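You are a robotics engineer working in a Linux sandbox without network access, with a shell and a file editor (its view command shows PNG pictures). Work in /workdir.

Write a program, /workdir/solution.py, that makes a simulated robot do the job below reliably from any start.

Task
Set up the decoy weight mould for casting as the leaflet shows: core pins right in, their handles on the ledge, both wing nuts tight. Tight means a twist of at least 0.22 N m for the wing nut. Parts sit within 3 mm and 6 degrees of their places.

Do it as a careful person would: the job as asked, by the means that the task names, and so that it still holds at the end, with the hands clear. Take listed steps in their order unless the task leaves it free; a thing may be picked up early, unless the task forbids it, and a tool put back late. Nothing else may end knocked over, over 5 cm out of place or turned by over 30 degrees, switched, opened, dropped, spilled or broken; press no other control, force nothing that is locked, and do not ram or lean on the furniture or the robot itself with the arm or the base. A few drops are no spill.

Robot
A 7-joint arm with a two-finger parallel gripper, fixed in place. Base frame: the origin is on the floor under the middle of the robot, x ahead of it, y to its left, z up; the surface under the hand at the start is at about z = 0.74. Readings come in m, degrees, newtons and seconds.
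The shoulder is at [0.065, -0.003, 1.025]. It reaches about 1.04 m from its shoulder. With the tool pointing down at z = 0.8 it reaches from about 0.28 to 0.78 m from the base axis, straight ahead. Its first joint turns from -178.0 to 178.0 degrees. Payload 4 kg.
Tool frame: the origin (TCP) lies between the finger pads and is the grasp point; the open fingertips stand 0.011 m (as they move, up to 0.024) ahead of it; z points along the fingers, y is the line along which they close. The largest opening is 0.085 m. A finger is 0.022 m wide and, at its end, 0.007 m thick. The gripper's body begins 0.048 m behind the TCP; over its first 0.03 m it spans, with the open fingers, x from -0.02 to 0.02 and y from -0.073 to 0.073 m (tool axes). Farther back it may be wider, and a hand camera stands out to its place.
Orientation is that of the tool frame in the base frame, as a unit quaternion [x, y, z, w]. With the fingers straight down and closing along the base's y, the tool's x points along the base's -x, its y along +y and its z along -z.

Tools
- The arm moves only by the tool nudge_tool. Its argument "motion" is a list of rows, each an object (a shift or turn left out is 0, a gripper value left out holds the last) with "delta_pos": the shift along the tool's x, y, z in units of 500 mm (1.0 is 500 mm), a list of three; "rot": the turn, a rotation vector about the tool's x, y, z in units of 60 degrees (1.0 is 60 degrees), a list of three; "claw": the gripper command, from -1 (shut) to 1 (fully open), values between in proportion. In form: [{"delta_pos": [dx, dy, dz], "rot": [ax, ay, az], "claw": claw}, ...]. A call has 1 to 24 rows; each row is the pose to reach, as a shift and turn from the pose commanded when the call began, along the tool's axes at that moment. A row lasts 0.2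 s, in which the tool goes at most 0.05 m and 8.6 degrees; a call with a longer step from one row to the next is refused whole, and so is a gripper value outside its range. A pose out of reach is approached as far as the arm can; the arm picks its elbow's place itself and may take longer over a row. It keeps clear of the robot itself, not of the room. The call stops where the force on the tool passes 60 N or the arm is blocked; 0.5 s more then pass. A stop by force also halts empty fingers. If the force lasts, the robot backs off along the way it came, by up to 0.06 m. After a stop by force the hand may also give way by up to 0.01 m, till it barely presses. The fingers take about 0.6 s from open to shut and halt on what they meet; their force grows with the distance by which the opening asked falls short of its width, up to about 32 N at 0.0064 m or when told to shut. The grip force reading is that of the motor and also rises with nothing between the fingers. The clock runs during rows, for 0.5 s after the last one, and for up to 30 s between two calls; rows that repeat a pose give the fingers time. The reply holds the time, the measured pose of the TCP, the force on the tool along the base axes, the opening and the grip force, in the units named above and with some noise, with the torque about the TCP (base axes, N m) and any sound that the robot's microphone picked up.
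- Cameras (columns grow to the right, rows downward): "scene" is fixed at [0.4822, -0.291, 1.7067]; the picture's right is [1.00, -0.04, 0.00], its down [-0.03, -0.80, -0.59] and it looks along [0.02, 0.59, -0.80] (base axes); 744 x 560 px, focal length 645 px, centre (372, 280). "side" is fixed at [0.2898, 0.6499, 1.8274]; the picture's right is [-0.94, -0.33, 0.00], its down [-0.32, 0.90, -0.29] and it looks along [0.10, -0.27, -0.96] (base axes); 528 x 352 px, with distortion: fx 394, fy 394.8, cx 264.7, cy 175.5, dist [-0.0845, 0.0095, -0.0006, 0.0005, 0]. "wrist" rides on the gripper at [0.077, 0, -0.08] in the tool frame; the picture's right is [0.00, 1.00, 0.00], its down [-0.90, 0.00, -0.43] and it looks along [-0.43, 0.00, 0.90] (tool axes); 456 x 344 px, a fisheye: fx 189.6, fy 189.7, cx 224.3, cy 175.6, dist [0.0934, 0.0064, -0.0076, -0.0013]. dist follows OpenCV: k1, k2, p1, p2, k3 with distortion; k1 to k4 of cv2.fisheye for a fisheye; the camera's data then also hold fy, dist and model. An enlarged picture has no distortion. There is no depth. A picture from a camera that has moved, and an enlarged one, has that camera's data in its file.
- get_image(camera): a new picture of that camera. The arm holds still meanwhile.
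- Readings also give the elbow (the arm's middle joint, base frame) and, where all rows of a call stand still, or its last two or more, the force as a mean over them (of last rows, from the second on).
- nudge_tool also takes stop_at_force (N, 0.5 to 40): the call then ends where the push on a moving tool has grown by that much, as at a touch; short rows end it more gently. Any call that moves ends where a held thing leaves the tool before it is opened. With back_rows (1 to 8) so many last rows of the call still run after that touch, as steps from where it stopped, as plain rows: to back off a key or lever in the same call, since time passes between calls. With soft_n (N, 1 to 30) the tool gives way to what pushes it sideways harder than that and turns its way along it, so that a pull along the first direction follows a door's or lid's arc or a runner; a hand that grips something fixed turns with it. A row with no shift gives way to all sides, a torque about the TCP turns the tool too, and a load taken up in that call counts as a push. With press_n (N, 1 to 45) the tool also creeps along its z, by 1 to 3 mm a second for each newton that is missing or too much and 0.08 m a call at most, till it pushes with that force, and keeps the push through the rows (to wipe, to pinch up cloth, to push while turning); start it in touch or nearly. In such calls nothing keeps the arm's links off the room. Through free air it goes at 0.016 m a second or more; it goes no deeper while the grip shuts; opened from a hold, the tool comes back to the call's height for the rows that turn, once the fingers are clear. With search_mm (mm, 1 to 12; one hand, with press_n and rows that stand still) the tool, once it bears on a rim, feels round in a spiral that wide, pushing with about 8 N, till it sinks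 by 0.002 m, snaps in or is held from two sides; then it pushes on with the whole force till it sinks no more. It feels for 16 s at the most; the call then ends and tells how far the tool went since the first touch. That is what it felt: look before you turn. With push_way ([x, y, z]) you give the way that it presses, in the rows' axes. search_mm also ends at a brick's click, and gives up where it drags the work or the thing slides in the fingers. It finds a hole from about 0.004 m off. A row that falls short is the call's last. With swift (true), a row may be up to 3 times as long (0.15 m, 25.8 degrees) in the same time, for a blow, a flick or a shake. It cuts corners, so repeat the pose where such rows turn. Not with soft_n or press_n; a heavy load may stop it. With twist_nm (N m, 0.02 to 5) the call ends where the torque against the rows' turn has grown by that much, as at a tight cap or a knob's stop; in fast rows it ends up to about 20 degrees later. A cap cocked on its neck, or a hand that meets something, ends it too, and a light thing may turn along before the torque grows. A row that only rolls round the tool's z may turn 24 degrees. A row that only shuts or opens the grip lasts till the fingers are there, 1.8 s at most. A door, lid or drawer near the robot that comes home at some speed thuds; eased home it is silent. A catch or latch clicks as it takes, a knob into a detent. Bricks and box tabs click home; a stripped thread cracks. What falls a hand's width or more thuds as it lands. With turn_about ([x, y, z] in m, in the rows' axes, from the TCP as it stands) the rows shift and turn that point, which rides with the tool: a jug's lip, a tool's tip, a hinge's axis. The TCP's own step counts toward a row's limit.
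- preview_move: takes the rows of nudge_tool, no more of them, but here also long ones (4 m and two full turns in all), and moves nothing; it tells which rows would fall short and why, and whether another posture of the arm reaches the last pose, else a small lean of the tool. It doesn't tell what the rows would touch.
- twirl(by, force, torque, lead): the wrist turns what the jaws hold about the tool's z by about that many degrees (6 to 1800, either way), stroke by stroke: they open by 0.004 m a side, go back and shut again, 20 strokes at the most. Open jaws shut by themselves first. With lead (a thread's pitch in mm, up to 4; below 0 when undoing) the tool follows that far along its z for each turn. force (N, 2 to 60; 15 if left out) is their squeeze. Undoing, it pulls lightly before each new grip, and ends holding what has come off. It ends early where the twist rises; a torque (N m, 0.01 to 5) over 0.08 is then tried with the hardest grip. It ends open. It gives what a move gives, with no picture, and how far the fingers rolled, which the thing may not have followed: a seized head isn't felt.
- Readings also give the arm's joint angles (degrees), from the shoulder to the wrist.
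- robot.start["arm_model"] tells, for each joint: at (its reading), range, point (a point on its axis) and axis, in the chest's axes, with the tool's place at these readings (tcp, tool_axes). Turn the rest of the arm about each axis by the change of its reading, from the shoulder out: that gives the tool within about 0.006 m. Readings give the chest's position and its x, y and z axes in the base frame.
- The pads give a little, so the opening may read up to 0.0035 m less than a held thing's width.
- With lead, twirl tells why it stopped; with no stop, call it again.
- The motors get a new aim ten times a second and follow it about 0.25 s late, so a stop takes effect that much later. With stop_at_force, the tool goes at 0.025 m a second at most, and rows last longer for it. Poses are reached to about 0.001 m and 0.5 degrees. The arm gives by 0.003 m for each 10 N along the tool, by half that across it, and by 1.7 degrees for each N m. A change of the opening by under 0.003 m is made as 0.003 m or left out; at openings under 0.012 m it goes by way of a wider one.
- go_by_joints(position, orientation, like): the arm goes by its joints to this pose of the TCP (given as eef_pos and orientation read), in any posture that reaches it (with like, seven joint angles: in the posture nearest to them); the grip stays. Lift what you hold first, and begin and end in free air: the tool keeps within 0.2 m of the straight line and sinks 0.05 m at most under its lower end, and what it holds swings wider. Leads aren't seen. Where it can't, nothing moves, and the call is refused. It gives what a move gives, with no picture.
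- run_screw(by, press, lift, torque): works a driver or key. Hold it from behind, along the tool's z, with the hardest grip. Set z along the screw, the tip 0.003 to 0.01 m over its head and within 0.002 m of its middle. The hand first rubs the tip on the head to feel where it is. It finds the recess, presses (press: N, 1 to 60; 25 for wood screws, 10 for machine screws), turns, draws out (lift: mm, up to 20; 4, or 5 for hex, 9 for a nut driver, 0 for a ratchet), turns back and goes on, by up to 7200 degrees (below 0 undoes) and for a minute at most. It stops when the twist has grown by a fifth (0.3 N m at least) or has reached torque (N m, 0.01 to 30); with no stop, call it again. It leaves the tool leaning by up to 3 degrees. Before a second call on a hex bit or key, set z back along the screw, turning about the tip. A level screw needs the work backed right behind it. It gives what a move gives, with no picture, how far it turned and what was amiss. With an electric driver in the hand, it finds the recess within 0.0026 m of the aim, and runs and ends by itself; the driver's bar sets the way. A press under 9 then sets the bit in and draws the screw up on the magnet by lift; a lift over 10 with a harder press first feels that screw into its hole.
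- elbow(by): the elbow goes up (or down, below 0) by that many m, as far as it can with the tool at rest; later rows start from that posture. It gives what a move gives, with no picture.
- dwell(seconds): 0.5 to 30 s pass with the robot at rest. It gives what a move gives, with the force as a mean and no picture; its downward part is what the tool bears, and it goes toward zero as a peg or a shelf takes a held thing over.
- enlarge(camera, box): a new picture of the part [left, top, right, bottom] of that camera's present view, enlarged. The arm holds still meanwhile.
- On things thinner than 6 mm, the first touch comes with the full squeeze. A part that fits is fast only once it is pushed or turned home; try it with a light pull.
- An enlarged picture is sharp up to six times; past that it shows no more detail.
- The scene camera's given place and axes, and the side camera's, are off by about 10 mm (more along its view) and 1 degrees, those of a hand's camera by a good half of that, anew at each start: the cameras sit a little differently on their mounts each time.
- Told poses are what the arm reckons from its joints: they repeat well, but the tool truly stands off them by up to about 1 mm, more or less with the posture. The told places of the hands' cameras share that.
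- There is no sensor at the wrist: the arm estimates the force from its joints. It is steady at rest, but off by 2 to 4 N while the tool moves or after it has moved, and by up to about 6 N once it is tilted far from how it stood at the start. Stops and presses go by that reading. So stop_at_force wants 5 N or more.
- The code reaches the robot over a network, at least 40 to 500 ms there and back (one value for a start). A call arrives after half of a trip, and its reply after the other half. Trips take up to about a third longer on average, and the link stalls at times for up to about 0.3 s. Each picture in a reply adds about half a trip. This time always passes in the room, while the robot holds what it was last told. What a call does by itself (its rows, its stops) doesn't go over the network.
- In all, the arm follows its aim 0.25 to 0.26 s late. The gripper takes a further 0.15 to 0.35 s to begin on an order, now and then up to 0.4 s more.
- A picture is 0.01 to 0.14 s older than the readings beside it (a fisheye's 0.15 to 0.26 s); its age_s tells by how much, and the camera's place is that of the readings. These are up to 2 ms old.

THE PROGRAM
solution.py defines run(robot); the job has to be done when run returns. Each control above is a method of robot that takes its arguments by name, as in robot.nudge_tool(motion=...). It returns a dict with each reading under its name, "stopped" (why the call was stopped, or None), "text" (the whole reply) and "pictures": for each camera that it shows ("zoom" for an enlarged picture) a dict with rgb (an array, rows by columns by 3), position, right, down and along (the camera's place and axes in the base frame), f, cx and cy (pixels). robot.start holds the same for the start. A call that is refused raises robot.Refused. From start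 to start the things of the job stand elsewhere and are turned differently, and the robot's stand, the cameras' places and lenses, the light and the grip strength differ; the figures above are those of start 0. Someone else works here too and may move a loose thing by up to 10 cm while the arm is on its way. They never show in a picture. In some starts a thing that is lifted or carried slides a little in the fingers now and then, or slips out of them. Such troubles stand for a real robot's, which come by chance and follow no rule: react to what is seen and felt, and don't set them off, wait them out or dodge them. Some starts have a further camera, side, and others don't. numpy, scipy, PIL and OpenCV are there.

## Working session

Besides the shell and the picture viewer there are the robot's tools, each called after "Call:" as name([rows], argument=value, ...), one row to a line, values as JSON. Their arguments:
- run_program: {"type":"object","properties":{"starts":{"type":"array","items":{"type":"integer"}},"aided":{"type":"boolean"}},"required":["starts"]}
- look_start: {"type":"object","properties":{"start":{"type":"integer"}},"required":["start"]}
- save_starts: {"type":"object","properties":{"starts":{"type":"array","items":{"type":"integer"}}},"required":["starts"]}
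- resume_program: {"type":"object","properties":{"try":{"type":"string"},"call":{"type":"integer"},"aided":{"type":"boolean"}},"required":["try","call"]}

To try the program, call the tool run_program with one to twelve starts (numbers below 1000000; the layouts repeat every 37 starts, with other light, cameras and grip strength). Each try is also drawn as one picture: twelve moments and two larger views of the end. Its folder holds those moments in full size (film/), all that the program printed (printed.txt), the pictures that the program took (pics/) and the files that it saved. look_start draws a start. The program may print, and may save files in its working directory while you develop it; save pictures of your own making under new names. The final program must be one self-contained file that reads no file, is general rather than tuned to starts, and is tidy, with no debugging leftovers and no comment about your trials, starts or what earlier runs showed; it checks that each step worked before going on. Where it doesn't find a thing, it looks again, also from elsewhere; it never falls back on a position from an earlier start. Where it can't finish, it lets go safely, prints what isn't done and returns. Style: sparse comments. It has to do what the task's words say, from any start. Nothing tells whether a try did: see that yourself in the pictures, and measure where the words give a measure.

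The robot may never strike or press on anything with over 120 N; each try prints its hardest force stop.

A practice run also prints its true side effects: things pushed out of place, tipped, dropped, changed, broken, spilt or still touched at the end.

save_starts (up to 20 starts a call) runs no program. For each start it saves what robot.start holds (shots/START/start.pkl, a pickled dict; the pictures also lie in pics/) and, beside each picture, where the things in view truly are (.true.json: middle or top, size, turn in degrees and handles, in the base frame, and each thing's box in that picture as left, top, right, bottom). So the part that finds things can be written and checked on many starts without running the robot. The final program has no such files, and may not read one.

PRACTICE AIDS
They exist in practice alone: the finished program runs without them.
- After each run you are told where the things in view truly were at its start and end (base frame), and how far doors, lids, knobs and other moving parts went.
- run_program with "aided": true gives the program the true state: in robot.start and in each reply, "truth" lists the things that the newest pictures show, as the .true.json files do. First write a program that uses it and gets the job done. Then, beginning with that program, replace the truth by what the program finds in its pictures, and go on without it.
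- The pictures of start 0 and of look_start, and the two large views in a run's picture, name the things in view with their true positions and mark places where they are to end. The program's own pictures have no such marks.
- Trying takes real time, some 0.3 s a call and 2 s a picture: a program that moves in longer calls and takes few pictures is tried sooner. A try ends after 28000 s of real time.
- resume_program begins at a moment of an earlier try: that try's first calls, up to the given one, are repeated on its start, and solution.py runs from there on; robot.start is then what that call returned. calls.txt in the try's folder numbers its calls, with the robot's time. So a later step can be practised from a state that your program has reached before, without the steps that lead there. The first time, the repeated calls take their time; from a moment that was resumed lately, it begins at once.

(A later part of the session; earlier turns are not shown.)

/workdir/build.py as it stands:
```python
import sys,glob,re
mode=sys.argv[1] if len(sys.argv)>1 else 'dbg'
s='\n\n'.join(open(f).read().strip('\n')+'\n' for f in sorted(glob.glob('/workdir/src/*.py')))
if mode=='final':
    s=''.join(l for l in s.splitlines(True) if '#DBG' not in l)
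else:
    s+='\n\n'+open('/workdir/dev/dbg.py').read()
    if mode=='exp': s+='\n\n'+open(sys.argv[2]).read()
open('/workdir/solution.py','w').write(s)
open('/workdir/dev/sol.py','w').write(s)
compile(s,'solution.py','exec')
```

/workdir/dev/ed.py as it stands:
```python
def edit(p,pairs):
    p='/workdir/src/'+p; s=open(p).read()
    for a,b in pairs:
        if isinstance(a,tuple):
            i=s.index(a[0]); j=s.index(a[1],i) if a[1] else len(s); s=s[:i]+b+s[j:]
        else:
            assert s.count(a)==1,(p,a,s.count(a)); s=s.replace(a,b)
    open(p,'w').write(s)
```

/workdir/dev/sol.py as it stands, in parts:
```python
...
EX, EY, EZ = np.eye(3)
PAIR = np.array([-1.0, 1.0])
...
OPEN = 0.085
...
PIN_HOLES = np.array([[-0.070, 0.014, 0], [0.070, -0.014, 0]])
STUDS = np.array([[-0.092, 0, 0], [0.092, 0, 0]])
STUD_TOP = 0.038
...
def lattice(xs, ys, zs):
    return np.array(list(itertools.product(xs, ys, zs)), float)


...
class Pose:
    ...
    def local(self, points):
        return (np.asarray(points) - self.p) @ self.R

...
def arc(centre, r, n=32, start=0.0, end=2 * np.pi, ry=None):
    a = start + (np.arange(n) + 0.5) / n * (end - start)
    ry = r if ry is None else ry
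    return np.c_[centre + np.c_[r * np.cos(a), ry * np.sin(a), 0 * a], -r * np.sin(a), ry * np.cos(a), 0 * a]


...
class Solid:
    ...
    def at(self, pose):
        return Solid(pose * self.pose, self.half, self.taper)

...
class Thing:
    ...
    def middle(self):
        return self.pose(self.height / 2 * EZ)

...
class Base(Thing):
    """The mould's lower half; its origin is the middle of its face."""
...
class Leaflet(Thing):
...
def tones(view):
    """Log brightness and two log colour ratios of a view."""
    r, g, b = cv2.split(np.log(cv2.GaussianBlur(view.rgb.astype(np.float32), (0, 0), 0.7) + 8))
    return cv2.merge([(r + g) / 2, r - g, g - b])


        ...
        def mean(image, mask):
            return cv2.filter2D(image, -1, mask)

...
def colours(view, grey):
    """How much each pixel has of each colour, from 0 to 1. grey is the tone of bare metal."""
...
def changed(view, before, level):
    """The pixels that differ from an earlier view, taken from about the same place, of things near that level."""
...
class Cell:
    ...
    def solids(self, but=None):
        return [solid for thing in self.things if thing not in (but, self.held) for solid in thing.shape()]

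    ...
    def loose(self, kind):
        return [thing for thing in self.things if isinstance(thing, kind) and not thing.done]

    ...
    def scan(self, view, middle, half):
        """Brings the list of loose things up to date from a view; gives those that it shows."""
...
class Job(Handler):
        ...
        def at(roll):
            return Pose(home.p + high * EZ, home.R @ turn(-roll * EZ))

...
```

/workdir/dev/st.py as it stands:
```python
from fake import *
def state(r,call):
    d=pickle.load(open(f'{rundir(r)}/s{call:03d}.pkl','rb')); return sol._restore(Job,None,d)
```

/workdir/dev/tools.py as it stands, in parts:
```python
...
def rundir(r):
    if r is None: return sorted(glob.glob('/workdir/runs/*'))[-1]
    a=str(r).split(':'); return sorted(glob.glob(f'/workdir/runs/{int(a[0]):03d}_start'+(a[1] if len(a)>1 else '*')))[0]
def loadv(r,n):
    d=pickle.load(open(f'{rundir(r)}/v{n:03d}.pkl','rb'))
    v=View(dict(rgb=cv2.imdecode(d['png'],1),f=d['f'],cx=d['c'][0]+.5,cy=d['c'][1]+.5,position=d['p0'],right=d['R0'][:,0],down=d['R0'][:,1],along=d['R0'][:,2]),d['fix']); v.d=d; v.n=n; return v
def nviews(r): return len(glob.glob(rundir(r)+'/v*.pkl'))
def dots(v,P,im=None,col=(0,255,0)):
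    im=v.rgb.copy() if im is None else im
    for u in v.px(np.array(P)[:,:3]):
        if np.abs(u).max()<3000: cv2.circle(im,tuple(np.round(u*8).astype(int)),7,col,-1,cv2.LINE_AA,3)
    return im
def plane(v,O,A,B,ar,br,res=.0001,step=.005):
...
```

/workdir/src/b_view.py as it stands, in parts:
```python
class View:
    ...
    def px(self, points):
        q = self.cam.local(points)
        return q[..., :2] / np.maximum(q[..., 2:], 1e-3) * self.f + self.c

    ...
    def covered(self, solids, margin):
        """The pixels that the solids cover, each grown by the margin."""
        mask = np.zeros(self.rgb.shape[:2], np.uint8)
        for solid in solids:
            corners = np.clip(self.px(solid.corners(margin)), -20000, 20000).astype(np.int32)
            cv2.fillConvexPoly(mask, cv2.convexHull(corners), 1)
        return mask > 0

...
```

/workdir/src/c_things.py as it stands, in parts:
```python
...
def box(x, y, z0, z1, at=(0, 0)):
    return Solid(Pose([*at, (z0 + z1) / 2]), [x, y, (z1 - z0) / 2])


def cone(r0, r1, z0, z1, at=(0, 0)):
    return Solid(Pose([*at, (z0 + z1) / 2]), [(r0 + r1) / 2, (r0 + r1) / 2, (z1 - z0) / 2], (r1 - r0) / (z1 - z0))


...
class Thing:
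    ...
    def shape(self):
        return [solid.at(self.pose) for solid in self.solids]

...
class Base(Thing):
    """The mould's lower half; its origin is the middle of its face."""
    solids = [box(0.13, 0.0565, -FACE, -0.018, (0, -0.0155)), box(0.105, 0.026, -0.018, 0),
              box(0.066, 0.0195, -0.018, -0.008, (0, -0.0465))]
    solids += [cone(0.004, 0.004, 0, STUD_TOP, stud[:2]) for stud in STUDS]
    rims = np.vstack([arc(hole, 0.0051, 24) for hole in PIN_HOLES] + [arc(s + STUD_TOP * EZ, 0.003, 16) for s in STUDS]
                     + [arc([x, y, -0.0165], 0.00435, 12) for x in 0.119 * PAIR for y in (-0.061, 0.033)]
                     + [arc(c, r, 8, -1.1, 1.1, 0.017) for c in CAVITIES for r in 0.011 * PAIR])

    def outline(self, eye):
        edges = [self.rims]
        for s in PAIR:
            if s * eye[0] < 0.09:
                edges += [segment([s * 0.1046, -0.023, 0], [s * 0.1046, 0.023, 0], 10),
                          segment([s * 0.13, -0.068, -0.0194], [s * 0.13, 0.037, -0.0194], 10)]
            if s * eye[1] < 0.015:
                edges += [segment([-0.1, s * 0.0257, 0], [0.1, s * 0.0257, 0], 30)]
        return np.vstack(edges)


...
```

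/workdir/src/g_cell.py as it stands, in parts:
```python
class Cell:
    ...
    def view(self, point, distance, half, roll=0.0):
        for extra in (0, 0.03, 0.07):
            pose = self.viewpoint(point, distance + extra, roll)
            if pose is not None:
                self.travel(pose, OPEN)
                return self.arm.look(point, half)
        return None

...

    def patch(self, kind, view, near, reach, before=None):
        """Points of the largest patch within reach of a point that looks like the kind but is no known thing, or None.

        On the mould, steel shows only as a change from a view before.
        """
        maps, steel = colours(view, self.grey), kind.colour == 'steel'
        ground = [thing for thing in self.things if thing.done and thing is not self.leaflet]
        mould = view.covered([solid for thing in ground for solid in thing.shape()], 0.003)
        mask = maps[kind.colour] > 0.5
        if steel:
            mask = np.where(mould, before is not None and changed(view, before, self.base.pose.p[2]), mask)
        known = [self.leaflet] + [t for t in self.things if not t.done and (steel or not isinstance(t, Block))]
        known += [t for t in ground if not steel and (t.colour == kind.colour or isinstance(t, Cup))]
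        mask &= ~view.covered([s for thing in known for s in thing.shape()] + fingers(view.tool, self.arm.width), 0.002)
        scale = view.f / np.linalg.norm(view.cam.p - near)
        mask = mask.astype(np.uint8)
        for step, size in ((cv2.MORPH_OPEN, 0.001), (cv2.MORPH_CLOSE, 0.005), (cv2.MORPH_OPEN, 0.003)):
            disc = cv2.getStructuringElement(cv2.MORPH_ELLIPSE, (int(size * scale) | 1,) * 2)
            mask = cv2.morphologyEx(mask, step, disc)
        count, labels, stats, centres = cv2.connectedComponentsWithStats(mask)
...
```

View /workdir/m1.png

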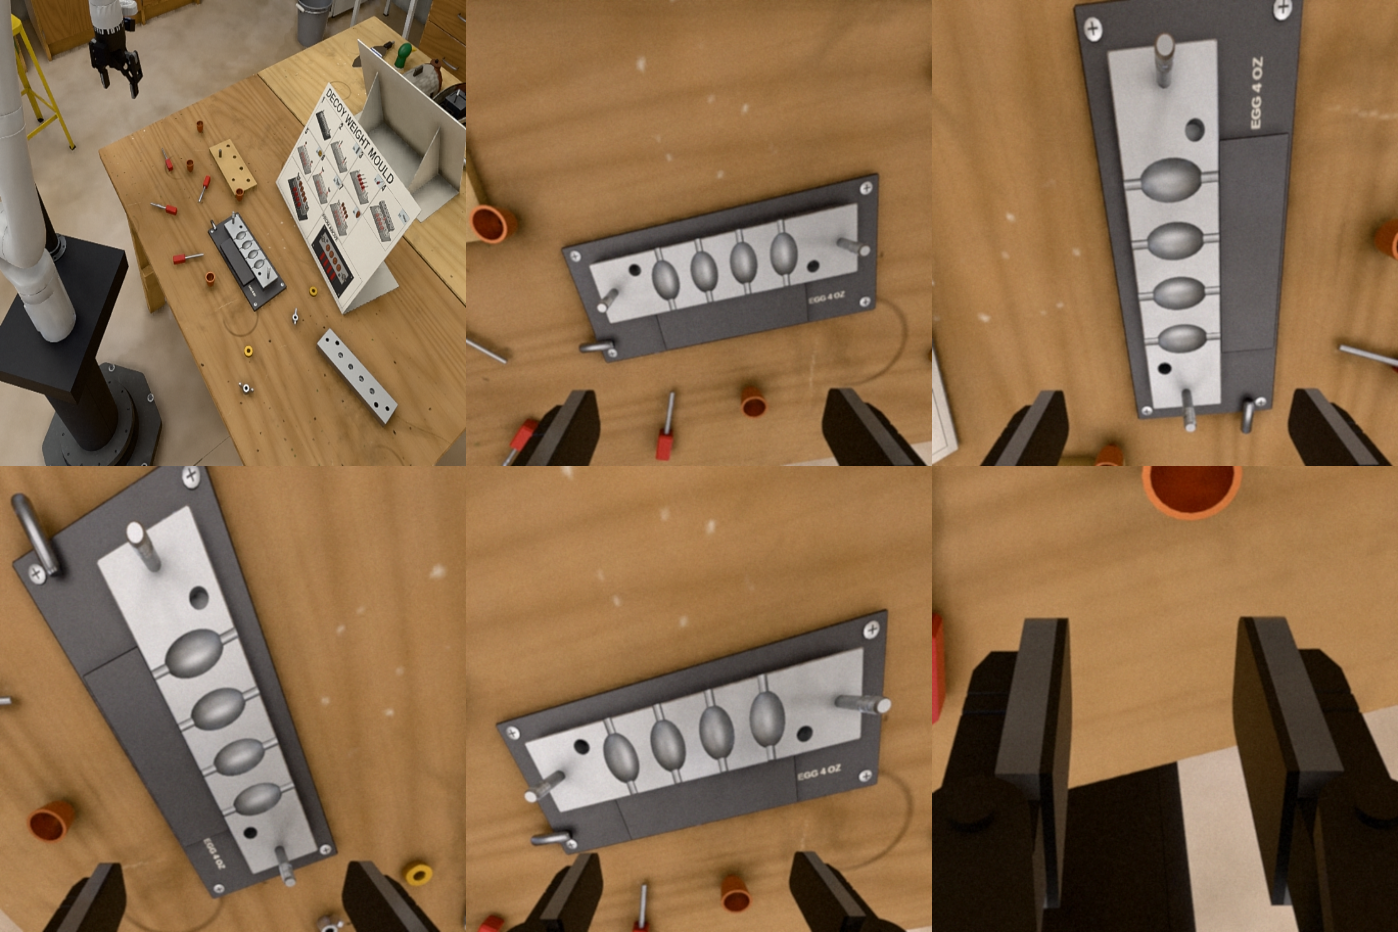

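```bash
cd /workdir/dev; python3 - <<'E'
from st import *
ims=[]
for r in ('53:58','53:95','53:132'):
    print(r,nviews(r),sorted(glob.glob(rundir(r)+'/s*.pkl')))
    v=loadv(r,nviews(r)); ims.append(v.rgb); print(v.rgb.shape)
cv2.imwrite('../m1.png',np.hstack(ims))
E
cat ../runs/053_start95/say.txt | tail -20
```

```text
53:58 7 ['/workdir/runs/053_start58/s015.pkl', '/workdir/runs/053_start58/s017.pkl']
(456, 456, 3)
53:95 7 ['/workdir/runs/053_start95/s016.pkl', '/workdir/runs/053_start95/s018.pkl']
(456, 456, 3)
53:132 7 ['/workdir/runs/053_start132/s017.pkl', '/workdir/runs/053_start132/s019.pkl']
(456, 456, 3)
[c4 t12 r8] base view [0.91, 0.92, 0.93] [0.5339,0.2818,0.7699]
[c4 t12 r8] travel gap [0.05] top 0.1896
[c5 t16 r9] rows 13  to [0.5104,0.31,0.8724] err [0.1,-0.,0.4] [0.2,-0.2,0.3] F [0.27,0.87,2.25] T [-0.14,0.18,-0.11] w 0.0851 q [15,80,60,-75]  
[c6 t16 r10] base view [0.87, 0.87, 0.89] [0.5347,0.2834,0.7662]
[c6 t16 r10] travel gap [0.09] top 0.132
[c7 t22 r12] rows 22  to [0.549,0.2474,0.8723] err [0.5,-0.1,-0.9] [0.2,-0.3,-0.1] F [1.21,0.95,1.76] T [-0.17,0.19,0.01] w 0.0851 q [-26,79,62,69]  
[c8 t22 r13] base view [0.91, 0.9, 0.91] [0.5362,0.2821,0.7664]
[c9 t23 r14] elbow [16.2,43.,-18.9,78.8,14.6,60.4,73.]
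[c9 t23 r14] travel gap [0.05] top 0.1313
[c10 t26 r15] rows 12  to [0.5002,0.2611,0.8525] err [-0.1,0.2,0.5] [0.,0.3,-0.2] F [1.33,1.15,0.69] T [-0.16,0.34,-0.01] w 0.0851 q [1,88,53,1]  
[c11 t26 r15] base view [0.9, 0.92, 0.9] [0.5361,0.2824,0.7661]
[c11 t26 r15] travel gap [0.03] top 0.1417
[c12 t28 r16] rows 5  to [0.4347,0.1945,0.8817] err [-0.4,-0.3,-0.1] [0.1,-0.2,-0.1] F [-0.36,0.63,1.87] T [-0.17,0.01,-0.05] w 0.0263 q [3,106,48,2]  
[c13 t30 r17] rows 3  to [0.4347,0.1945,0.8817] err [-0.2,-0.1,-0.3] [0.1,-0.2,-0.1] F [-0.19,1.6,1.41] T [-0.16,0.,-0.06] w 0.0263 q [3,105,48,2]  
[c14 t30 r17] fix 0.875 [-0.7,-2.8,2.5,3.4,3.9,2.7,5.,-6.5,-0.1,-0.3,0.2,-9.7]
[c14 t30 r17] travel gap [0.09] top 0.2507
[c15 t33 r18] rows 10  to [0.6773,0.3103,0.9906] err [-0.7,0.8,-0.] [0.,-0.1,0.1] F [-0.2,0.1,1.79] T [0.1,0.04,-0.16] w 0.0851 q [4,28,90,1]  
[c16 t33 r19] leaflet 6 0.6270948 [0.6928,0.3631,0.7399] -55.32 was [-0.0402,-0.0167,-0.]
[c16 t33 r19] travel gap [0.06] top 0.2509
[c17 t36 r21] rows 7  to [0.5074,0.2626,0.9305] err [0.1,-0.3,-0.] [0.1,-0.3,-0.1] F [-0.34,0.23,1.2] T [0.12,0.02,-0.04] w 0.0851 q [2,82,64,1]  
```

View /workdir/m1.png

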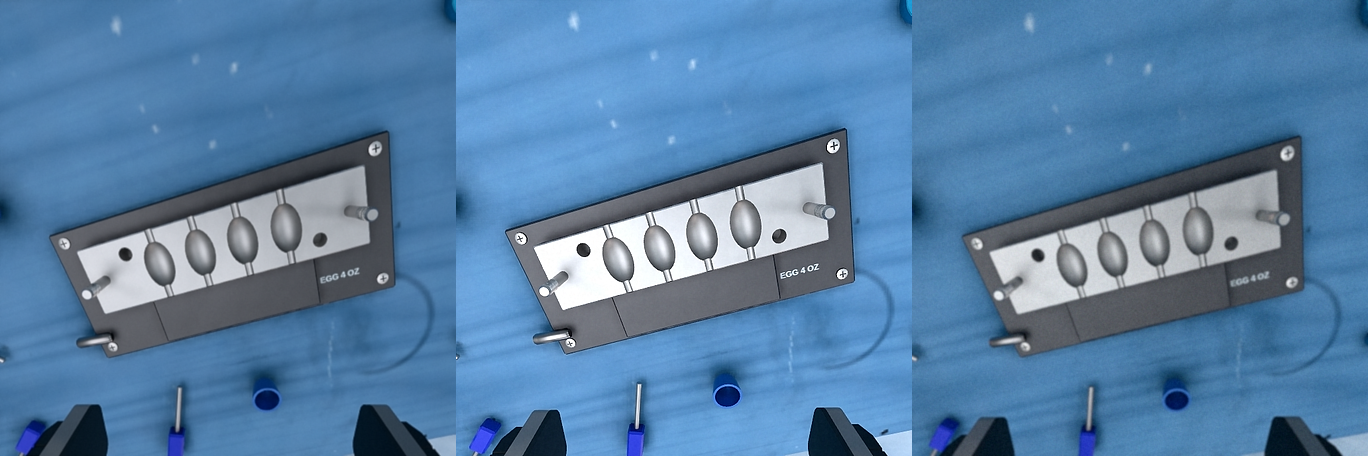

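```bash
cd /workdir/dev; python3 - <<'E'
from st import *
rows=[]
for r,c in (('53:58',17),('53:95',18),('53:132',19)):
    j=state(r,c); v=loadv(r,7)
    maps=colours(v,j.grey)
    light=tones(v)[...,0]
    plate=v.covered([s.at(j.base.pose) for s in Base.solids[:1]],-0.002)&~v.covered([Base.solids[1].at(j.base.pose)],0.003)
    m=np.median(light[plate]); print(r,m-j.grey[0],np.percentile(light[plate]-m,[1,5,25,75,90,95,99]), np.median(light[maps['wood']>.5])-m)
    uv=v.px(j.base.pose([-.125,-.05,-.013])).astype(int)
    cr=lambda im:cv2.resize(im[uv[1]-35:uv[1]+35,uv[0]-45:uv[0]+45],None,fx=4,fy=4,interpolation=cv2.INTER_NEAREST)
    g=lambda a:np.repeat((np.clip(a,0,1)*255).astype(np.uint8)[...,None],3,2)
    rows.append(np.hstack([cr(v.rgb[...,::-1]),cr(g(maps['steel'])),cr(g(.5+(light-m)/1.5)),cr(g(np.abs(light-m)>.25))]))
cv2.imwrite('../m1.png',np.vstack(rows))
E
grep -n "def covered" -A22 ../src/b_view.py
```

```text
53:58 -0.68514204 [-0.41872835 -0.24729824 -0.10847235  0.09338665  0.13188267  0.16064739
  0.71979074] 0.4524083
53:95 -0.67626333 [-0.43352259 -0.25745001 -0.11305881  0.08853483  0.13154154  0.15435901
  0.68081327] 0.45782757
53:132 -0.6526203 [-0.42109108 -0.2602911  -0.10676193  0.09654093  0.14408445  0.24320078
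  0.74140811] 0.4876213
40:    def covered(self, solids, margin):
41-        """The pixels that the solids cover, each grown by the margin."""
42-        mask = np.zeros(self.rgb.shape[:2], np.uint8)
43-        for solid in solids:
44-            corners = np.clip(self.px(solid.corners(margin)), -20000, 20000).astype(np.int32)
45-            cv2.fillConvexPoly(mask, cv2.convexHull(corners), 1)
46-        return mask > 0
47-
48-    def seek(self, uv, normal, span):
49-        """Offset along each normal to the strongest nearby edge, and its strength."""
50-        t = np.arange(-span - 1, span + 1.01, 0.5)
51-        profile = self.sample(self.edges, uv[:, None] + t[None, :, None] * normal[:, None])
52-        slope = np.linalg.norm(profile[:, 2:] - profile[:, :-2], axis=2)
53-        t = t[1:-1]
54-        i = np.argmax((slope * np.exp(-0.5 * (t / span) ** 2))[:, 1:-1], 1) + 1
55-        a, b, c = (slope[np.arange(len(i)), i + k] for k in (-1, 0, 1))
56-        offset = t[i] + 0.5 * np.clip(0.5 * (a - c) / np.minimum(a - 2 * b + c, -1e-6), -1, 1)
57-        return offset, b * (self.inside(uv, 2) & (b >= a) & (b >= c))
58-
59-
60-class Plan:
61-    """A view as seen from straight above, true for things at the middle's height."""
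62-
```

View /workdir/m1.png

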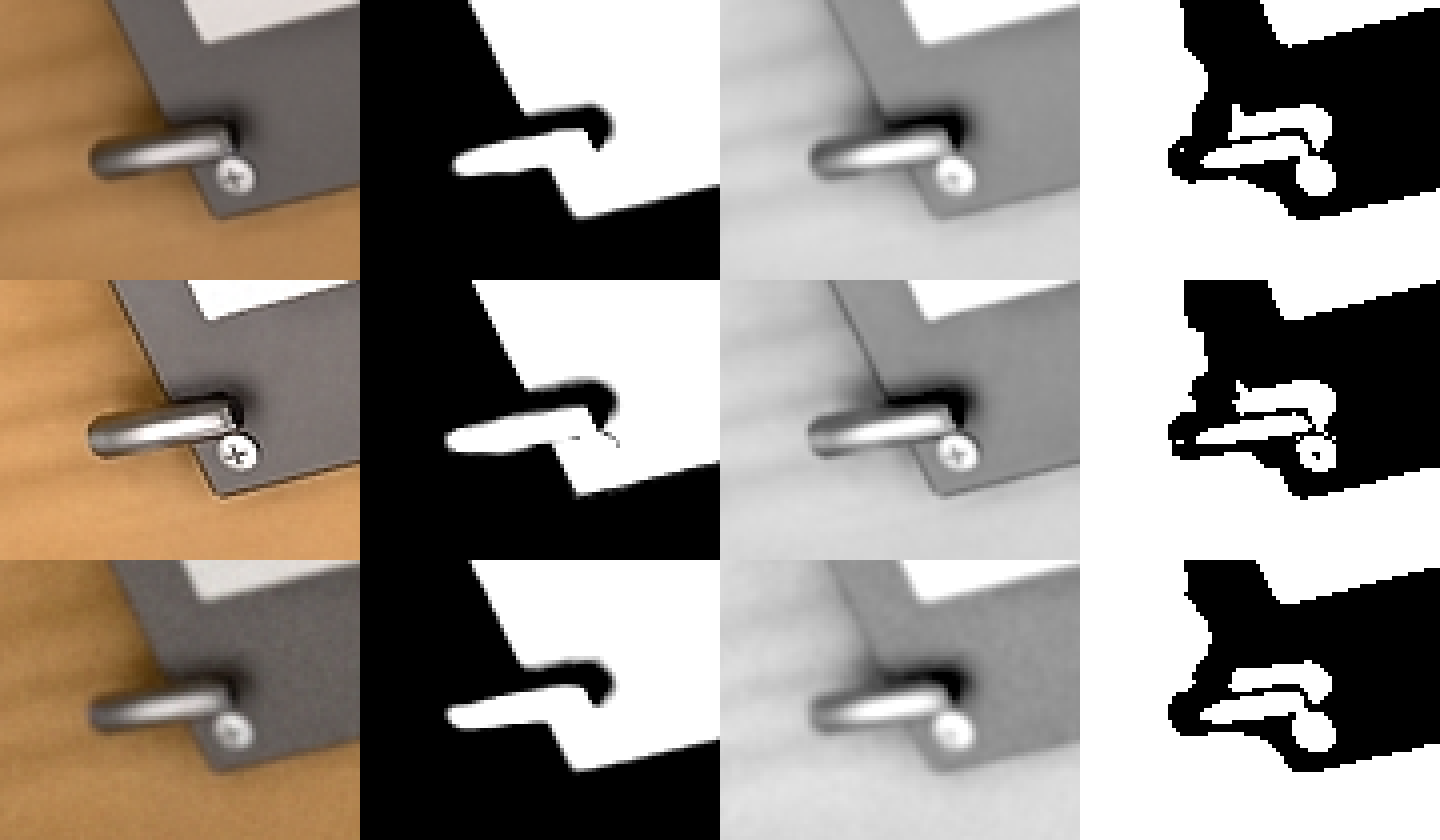

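```bash
cd /workdir/dev; python3 - <<'E'
from st import *
j=state('53:95',18); v=loadv('53:95',7); B=j.base.pose
a=plane(v,B([0,0,-.018]),B.R[:,0],B.R[:,1],(.05,.14),(-.08,-.02),.00012)
v=loadv('53:95',3)
b=plane(v,B([0,0,-.018]),B.R[:,0],B.R[:,1],(-.16,-.07),(-.08,-.02),.00012)
cv2.imwrite('../m1.png',np.hstack([b,a])[...,::-1])
E
```

```text
(no output)
```

View /workdir/m1.png

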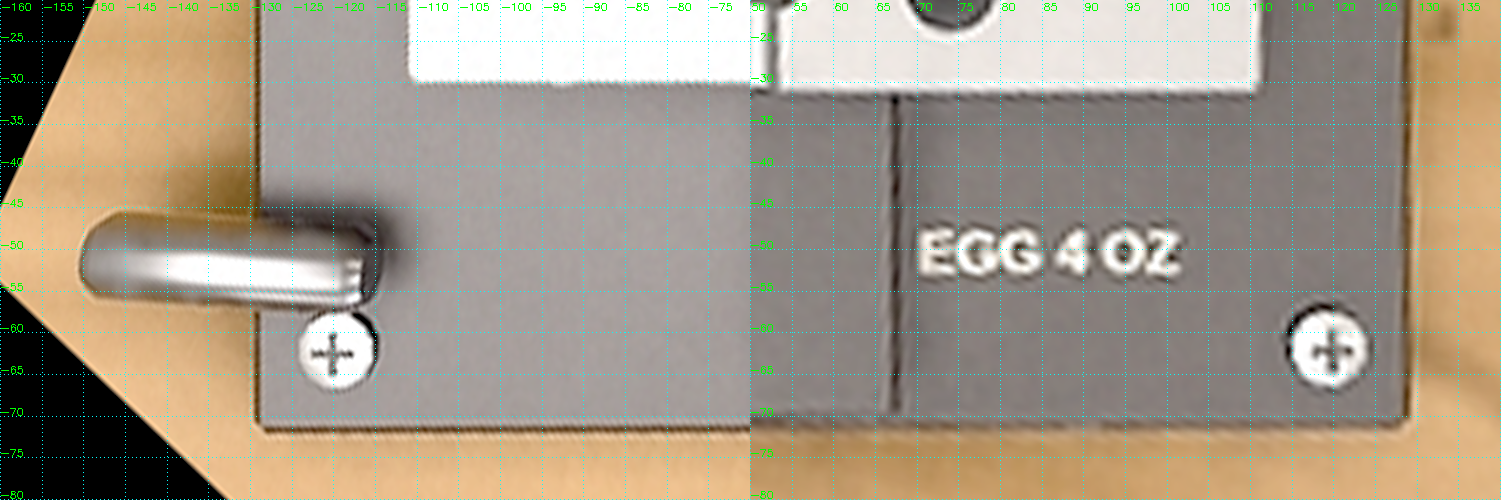

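```bash
cd /workdir/dev; cp -r ../src /tmp/src_bak12; python3 - <<'E'
from ed import *
edit('c_things.py',[
('''    """The mould's lower half; its origin is the middle of its face."""
''','''    """The mould's lower half; its origin is the middle of its face. trim: the screws and lettering on its plate."""
'''),
('''    rims = np.vstack([arc(hole, 0.0051, 24) for hole in PIN_HOLES] + [arc(s + STUD_TOP * EZ, 0.003, 16) for s in STUDS]
                     + [arc([x, y, -0.0165], 0.00435, 12) for x in 0.119 * PAIR for y in (-0.061, 0.033)]
''','''    screws = lattice(0.119 * PAIR, [-0.061, 0.033], [-0.0165])
    trim = [cone(0.004, 0.004, -0.018, z, at) for *at, z in screws] + [box(0.016, 0.003, -0.018, -0.018, (0.086, -0.05))]
    rims = np.vstack([arc(hole, 0.0051, 24) for hole in PIN_HOLES] + [arc(s + STUD_TOP * EZ, 0.003, 16) for s in STUDS]
                     + [arc(screw, 0.00435, 12) for screw in screws]
'''),
])
edit('g_cell.py',[
('''    def patch(self, kind, view, near, reach, before=None):''','''    def shiny(self, view):
        """The pixels of the mould's plate and ledge that are too bright for their dark paint."""
        plate, bar, ledge, *studs = self.base.shape()
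        bright = [bar, *studs] + [solid.at(self.base.pose) for solid in Base.trim]
        bright += [solid for thing in self.things if thing.done and thing is not self.base for solid in thing.shape()]
        dark, light = view.covered([plate, ledge], 0.004) & ~view.covered(bright, 0.002), tones(view)[..., 0]
        return dark & (light > np.median(light[dark]) + 0.3)

    def patch(self, kind, view, near, reach, before=None):'''),
('''        On the mould, steel shows only as a change from a view before.
''','''        On the mould, steel is sought only with a view from before: as a change, or as a shine on the dark plate.
'''),
('''            mask = np.where(mould, before is not None and changed(view, before, self.base.pose.p[2]), mask)
''','''            odd = before is not None and changed(view, before, self.base.pose.p[2]) | mask & self.shiny(view)
            mask = np.where(mould, odd, mask)
'''),
])
E
cd ..; python3 build.py; cd dev; cat > plate_test.py <<'E'
from st import *
rows=[]
class A: width=OPEN
for r,c in (('53:58',17),('53:95',18),('53:132',19)):
    j=state(r,c); v=loadv(r,7); j.arm=A
    P=j.patch(Pin,v,j.base.pose.p,.25,v)
    if P is None: print(r,None); continue
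    L=j.base.pose.local(P); print(r,len(P),L.mean(0).round(4),L.min(0).round(4),L.max(0).round(4))
    rows.append(cv2.resize(dots(v,P)[200:,:256],None,fx=2,fy=2))
cv2.imwrite('../m1.png',np.hstack(rows)[...,::-1])
E
python3 plate_test.py; grep -n "dbg_state" -A12 ../build.py | head -60
```

```text
53:58 46 [-0.0843 -0.144  -0.0181] [-0.093  -0.1691 -0.0181] [-0.0753 -0.1194 -0.0181]
53:95 43 [-0.0845 -0.1443 -0.018 ] [-0.0954 -0.1709 -0.0181] [-0.075  -0.1201 -0.018 ]
53:132 48 [-0.0839 -0.1427 -0.0179] [-0.0943 -0.1684 -0.018 ] [-0.0735 -0.118  -0.0179]
```

View /workdir/m1.png

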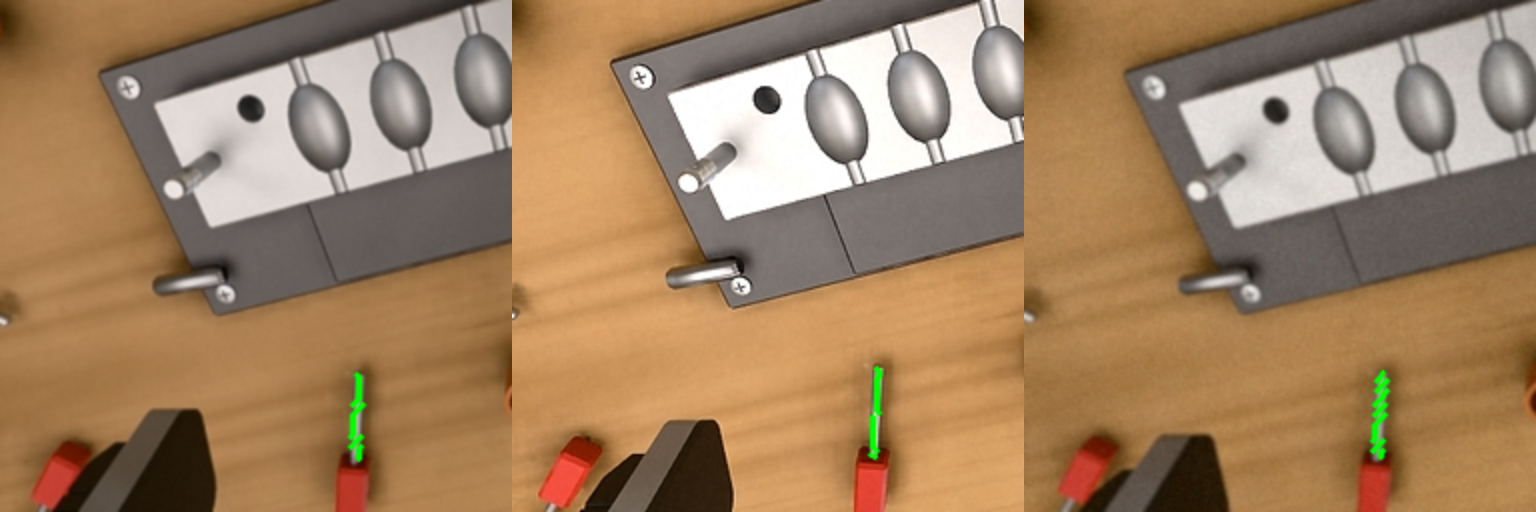

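```bash
cd /workdir/dev; sed -i 's/j.arm=A$/j.arm=A; j.scan(v,j.base.pose.p,.15); print([(t.name,round(t.score,2)) for t in j.things])/' plate_test.py; python3 plate_test.py; grep -n "def dbg_state" -A16 sol.py;  grep -n "def _restore" -A22 sol.py; grep -n "def dbg_view\|def _tick" -A14 sol.py
```

```text
2098:def dbg_state(c):
2099-    a = c.arm
2100-    lens = {k: v for k, v in a.lens.items() if k != 'rgb'}
2101-    d = dict(cell=_pack({k: v for k, v in c.__dict__.items() if k != 'arm'}), shape=a.lens['rgb'].shape, n=_STATE['n'], calls=_STATE['calls'],
2102-             arm=_pack(dict({k: v for k, v in a.__dict__.items() if k not in ('robot', 'reply', 'last', 'lens')}, lens=lens, offsets=a.offsets[-9:],
2103-                            reply={k: v for k, v in a.reply.items() if k not in ('pictures', 'truth')})))
2104-    _pk.dump(d, open('s%03d.pkl' % _STATE['calls'], 'wb'))
2105-def _restore(cls, robot, d):
2106-    c = object.__new__(cls); memo = {}
2107-    c.lost = c.before = None; c.most_strain = STRAIN; c.setbacks = 0
2108-    c.__dict__.update(_unpack(d['cell'], memo)); c.dice = np.random.default_rng(0)
2109-    if 'hold' in c.__dict__: c.inside = c.__dict__.pop('hold')
2110-    a = c.arm = object.__new__(Arm); a.__dict__.update(_unpack(d['arm'], memo)); a.robot = robot
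2111-    a.lens['rgb'] = np.zeros(d['shape'], np.uint8); a.last = {}
2112-    _STATE['n'] = d['n']; _STATE['calls'] = d['calls']
2113-    return c
2114-def _tick():
2105:def _restore(cls, robot, d):
2106-    c = object.__new__(cls); memo = {}
2107-    c.lost = c.before = None; c.most_strain = STRAIN; c.setbacks = 0
2108-    c.__dict__.update(_unpack(d['cell'], memo)); c.dice = np.random.default_rng(0)
2109-    if 'hold' in c.__dict__: c.inside = c.__dict__.pop('hold')
2110-    a = c.arm = object.__new__(Arm); a.__dict__.update(_unpack(d['arm'], memo)); a.robot = robot
2111-    a.lens['rgb'] = np.zeros(d['shape'], np.uint8); a.last = {}
2112-    _STATE['n'] = d['n']; _STATE['calls'] = d['calls']
2113-    return c
2114-def _tick():
2115-    _STATE['calls'] += 1; _STATE['own'] = _STATE.get('own', 0) + 1
2116-    if _STATE['own'] > _STATE.get('budget', 800): raise SystemError('debug budget used up')
2055:def dbg_view(v, tag='', **k):
2056-    _STATE['n'] += 1
2057-    v.n = _STATE['n']
2058-    ok, jpg = cv2.imencode('.png', v.rgb)
2059-    _pk.dump(dict(png=jpg, f=v.f, c=v.c, p0=v.p0, R0=v.R0, fix=v.fix, tag=tag, calls=_STATE['calls'], **k), open('v%03d.pkl' % v.n, 'wb'))
2060-def _err(cell, t):
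2061-    T = [u for u in (cell.arm.robot.start.get('truth') or []) if u['name'] == t.name]
2062-    m = t.pose([0, .0275, .008]) if isinstance(t, Core) else t.middle()
2063-    if not T: return np.round(m, 3).tolist()
2064-    return np.round(min((m - u['centre'] for u in T), key=np.linalg.norm) * 1e3, 1).tolist()
2065-def _truth(cell, t):
2066-    """True pose of the nearest same-named thing, relative to the believed one."""
2067-    T = [u for u in (cell.arm.last.get('truth') or []) if u['name'] == t.name]
2068-    m = t.pose([0, .0275, .008]) if isinstance(t, Core) else t.middle()
2069-    if not T: return ''
--
2114:def _tick():
2115-    _STATE['calls'] += 1; _STATE['own'] = _STATE.get('own', 0) + 1
2116-    if _STATE['own'] > _STATE.get('budget', 800): raise SystemError('debug budget used up')Traceback (most recent call last):
  File "/workdir/dev/plate_test.py", line 5, in <module>
    j=state(r,c); v=loadv(r,7); j.arm=A; j.scan(v,j.base.pose.p,.15); print([(t.name,round(t.score,2)) for t in j.things])
                                         ~~~~~~^^^^^^^^^^^^^^^^^^^^^
  File "/workdir/dev/sol.py", line 1268, in scan
    dbg('scan', view.n, [(t.name, t.rest, np.round(t.parts, 2).tolist(), _err(self, t)) for t in fresh])  #DBG
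                                                                         ~~~~^^^^^^^^^
  File "/workdir/dev/sol.py", line 2061, in _err
    T = [u for u in (cell.arm.robot.start.get('truth') or []) if u['name'] == t.name]
                     ^^^^^^^^^^^^^^
AttributeError: type object 'A' has no attribute 'robot'
```

View /workdir/m1.png

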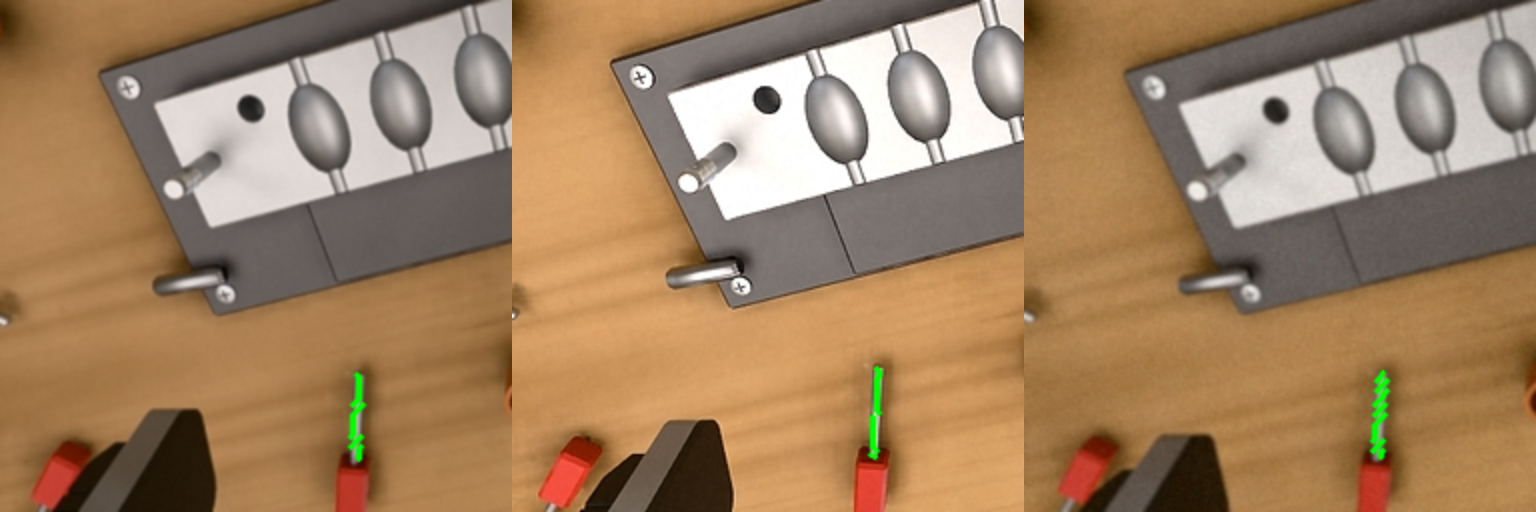

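```bash
cd /workdir/dev; sed -i 's/^rows=\[\]/rows=[]; sol._err=lambda c,t:0/' plate_test.py; python3 plate_test.py
```

```text
[('', 0.0), ('', 0.0), ('core pin', np.float64(1.57)), ('pouring cup', np.float64(1.44)), ('guide pin', np.float64(1.21)), ('guide pin', np.float64(1.18)), ('guide pin', np.float64(1.15))]
53:58 None
[('', 0.0), ('', 0.0), ('core pin', np.float64(1.69)), ('pouring cup', np.float64(1.44)), ('guide pin', np.float64(1.35)), ('guide pin', np.float64(1.34)), ('guide pin', np.float64(1.31)), ('guide pin', np.float64(1.27))]
53:95 None
[('', 0.0), ('', 0.0), ('core pin', np.float64(1.54)), ('pouring cup', np.float64(1.43)), ('guide pin', np.float64(1.27))]
53:132 NoneTraceback (most recent call last):
  File "/workdir/dev/plate_test.py", line 10, in <module>
    cv2.imwrite('../m1.png',np.hstack(rows)[...,::-1])
                            ~~~~~~~~~^^^^^^
    return _nx.concatenate(arrs, 1, dtype=dtype, casting=casting)
           ~~~~~~~~~~~~~~~^^^^^^^^^^^^^^^^^^^^^^^^^^^^^^^^^^^^^^^
ValueError: need at least one array to concatenate
```

View /workdir/m1.png

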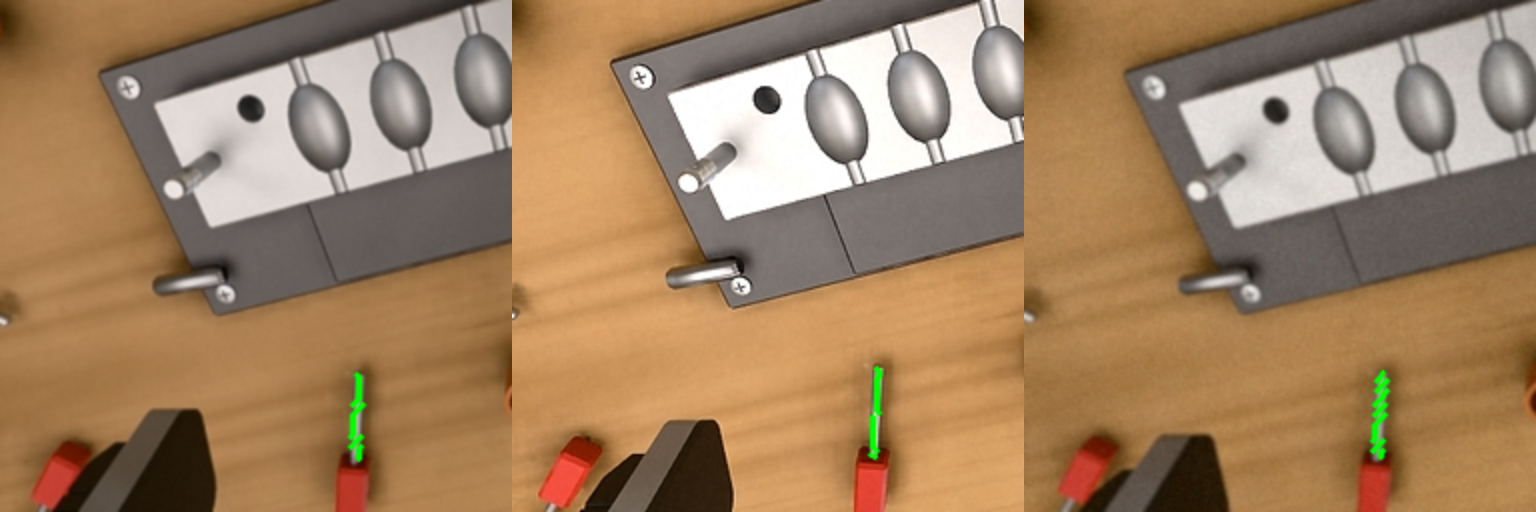

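```bash
cd /workdir/dev; grep -n "CERTAIN\|DOUBTFUL" ../src/a_head.py; cat > plate_test2.py <<'E'
from st import *
rows=[]; sol._err=lambda c,t:0
class A: width=OPEN
orig=cv2.connectedComponentsWithStats
def spy(m):
    global M; M=m.copy(); out=orig(m); print('  blobs',[(int(s[4]),c.round().tolist()) for s,c in zip(out[2][1:],out[3][1:])]); return out
cv2.connectedComponentsWithStats=spy
for r,c in (('53:58',17),('53:95',18),('53:132',19)):
    j=state(r,c); v=loadv(r,7); j.arm=A; j.scan(v,j.base.pose.p,.15); print([(t.rest,round(float(t.score),2),v.px(t.middle()).round().tolist()) for t in j.loose(Pin)], 'px/mm',v.f/np.linalg.norm(v.cam.p-j.base.pose([-.13,-.05,-.013]))/1e3)
    P=j.patch(Pin,v,j.base.pose.p,.25,v)
    raw=(colours(v,j.grey)['steel']>.5)&j.shiny(v)
    im=v.rgb.copy(); im[raw]=(0,255,0); im2=v.rgb.copy(); im2[M>0]=(0,255,0)
    rows.append(np.vstack([cv2.resize(i[280:380,40:160],None,fx=4,fy=4,interpolation=0) for i in (im,im2)]))
cv2.imwrite('../m1.png',np.hstack(rows)[...,::-1])
E
python3 plate_test2.py
```

```text
37:DOUBTFUL, CERTAIN, LENIENCE = 1.15, 1.35, 0.12
[(0, 1.21, [88.0, 336.0]), (0, 1.18, [115.0, 345.0]), (0, 1.15, [372.0, 142.0])] px/mm 1.0510707637568646
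  blobs [(79, [116.0, 26.0]), (29, [234.0, 67.0]), (5, [155.0, 129.0]), (11, [212.0, 144.0]), (70, [100.0, 340.0]), (18, [1.0, 360.0])]
[(0, 1.35, [375.0, 139.0]), (0, 1.34, [89.0, 331.0]), (0, 1.31, [66.0, 231.0]), (0, 1.27, [117.0, 341.0])] px/mm 1.065774007916957
  blobs [(75, [117.0, 21.0]), (28, [236.0, 64.0]), (8, [157.0, 124.0]), (14, [215.0, 140.0]), (78, [100.0, 337.0]), (6, [0.0, 358.0]), (149, [451.0, 437.0]), (12, [336.0, 455.0])]
[(0, 1.27, [89.0, 335.0])] px/mm 1.0320953660725658
  blobs [(73, [117.0, 23.0]), (24, [236.0, 68.0]), (8, [213.0, 146.0]), (71, [101.0, 340.0]), (25, [2.0, 358.0]), (70, [452.0, 437.0]), (6, [338.0, 455.0])]
```

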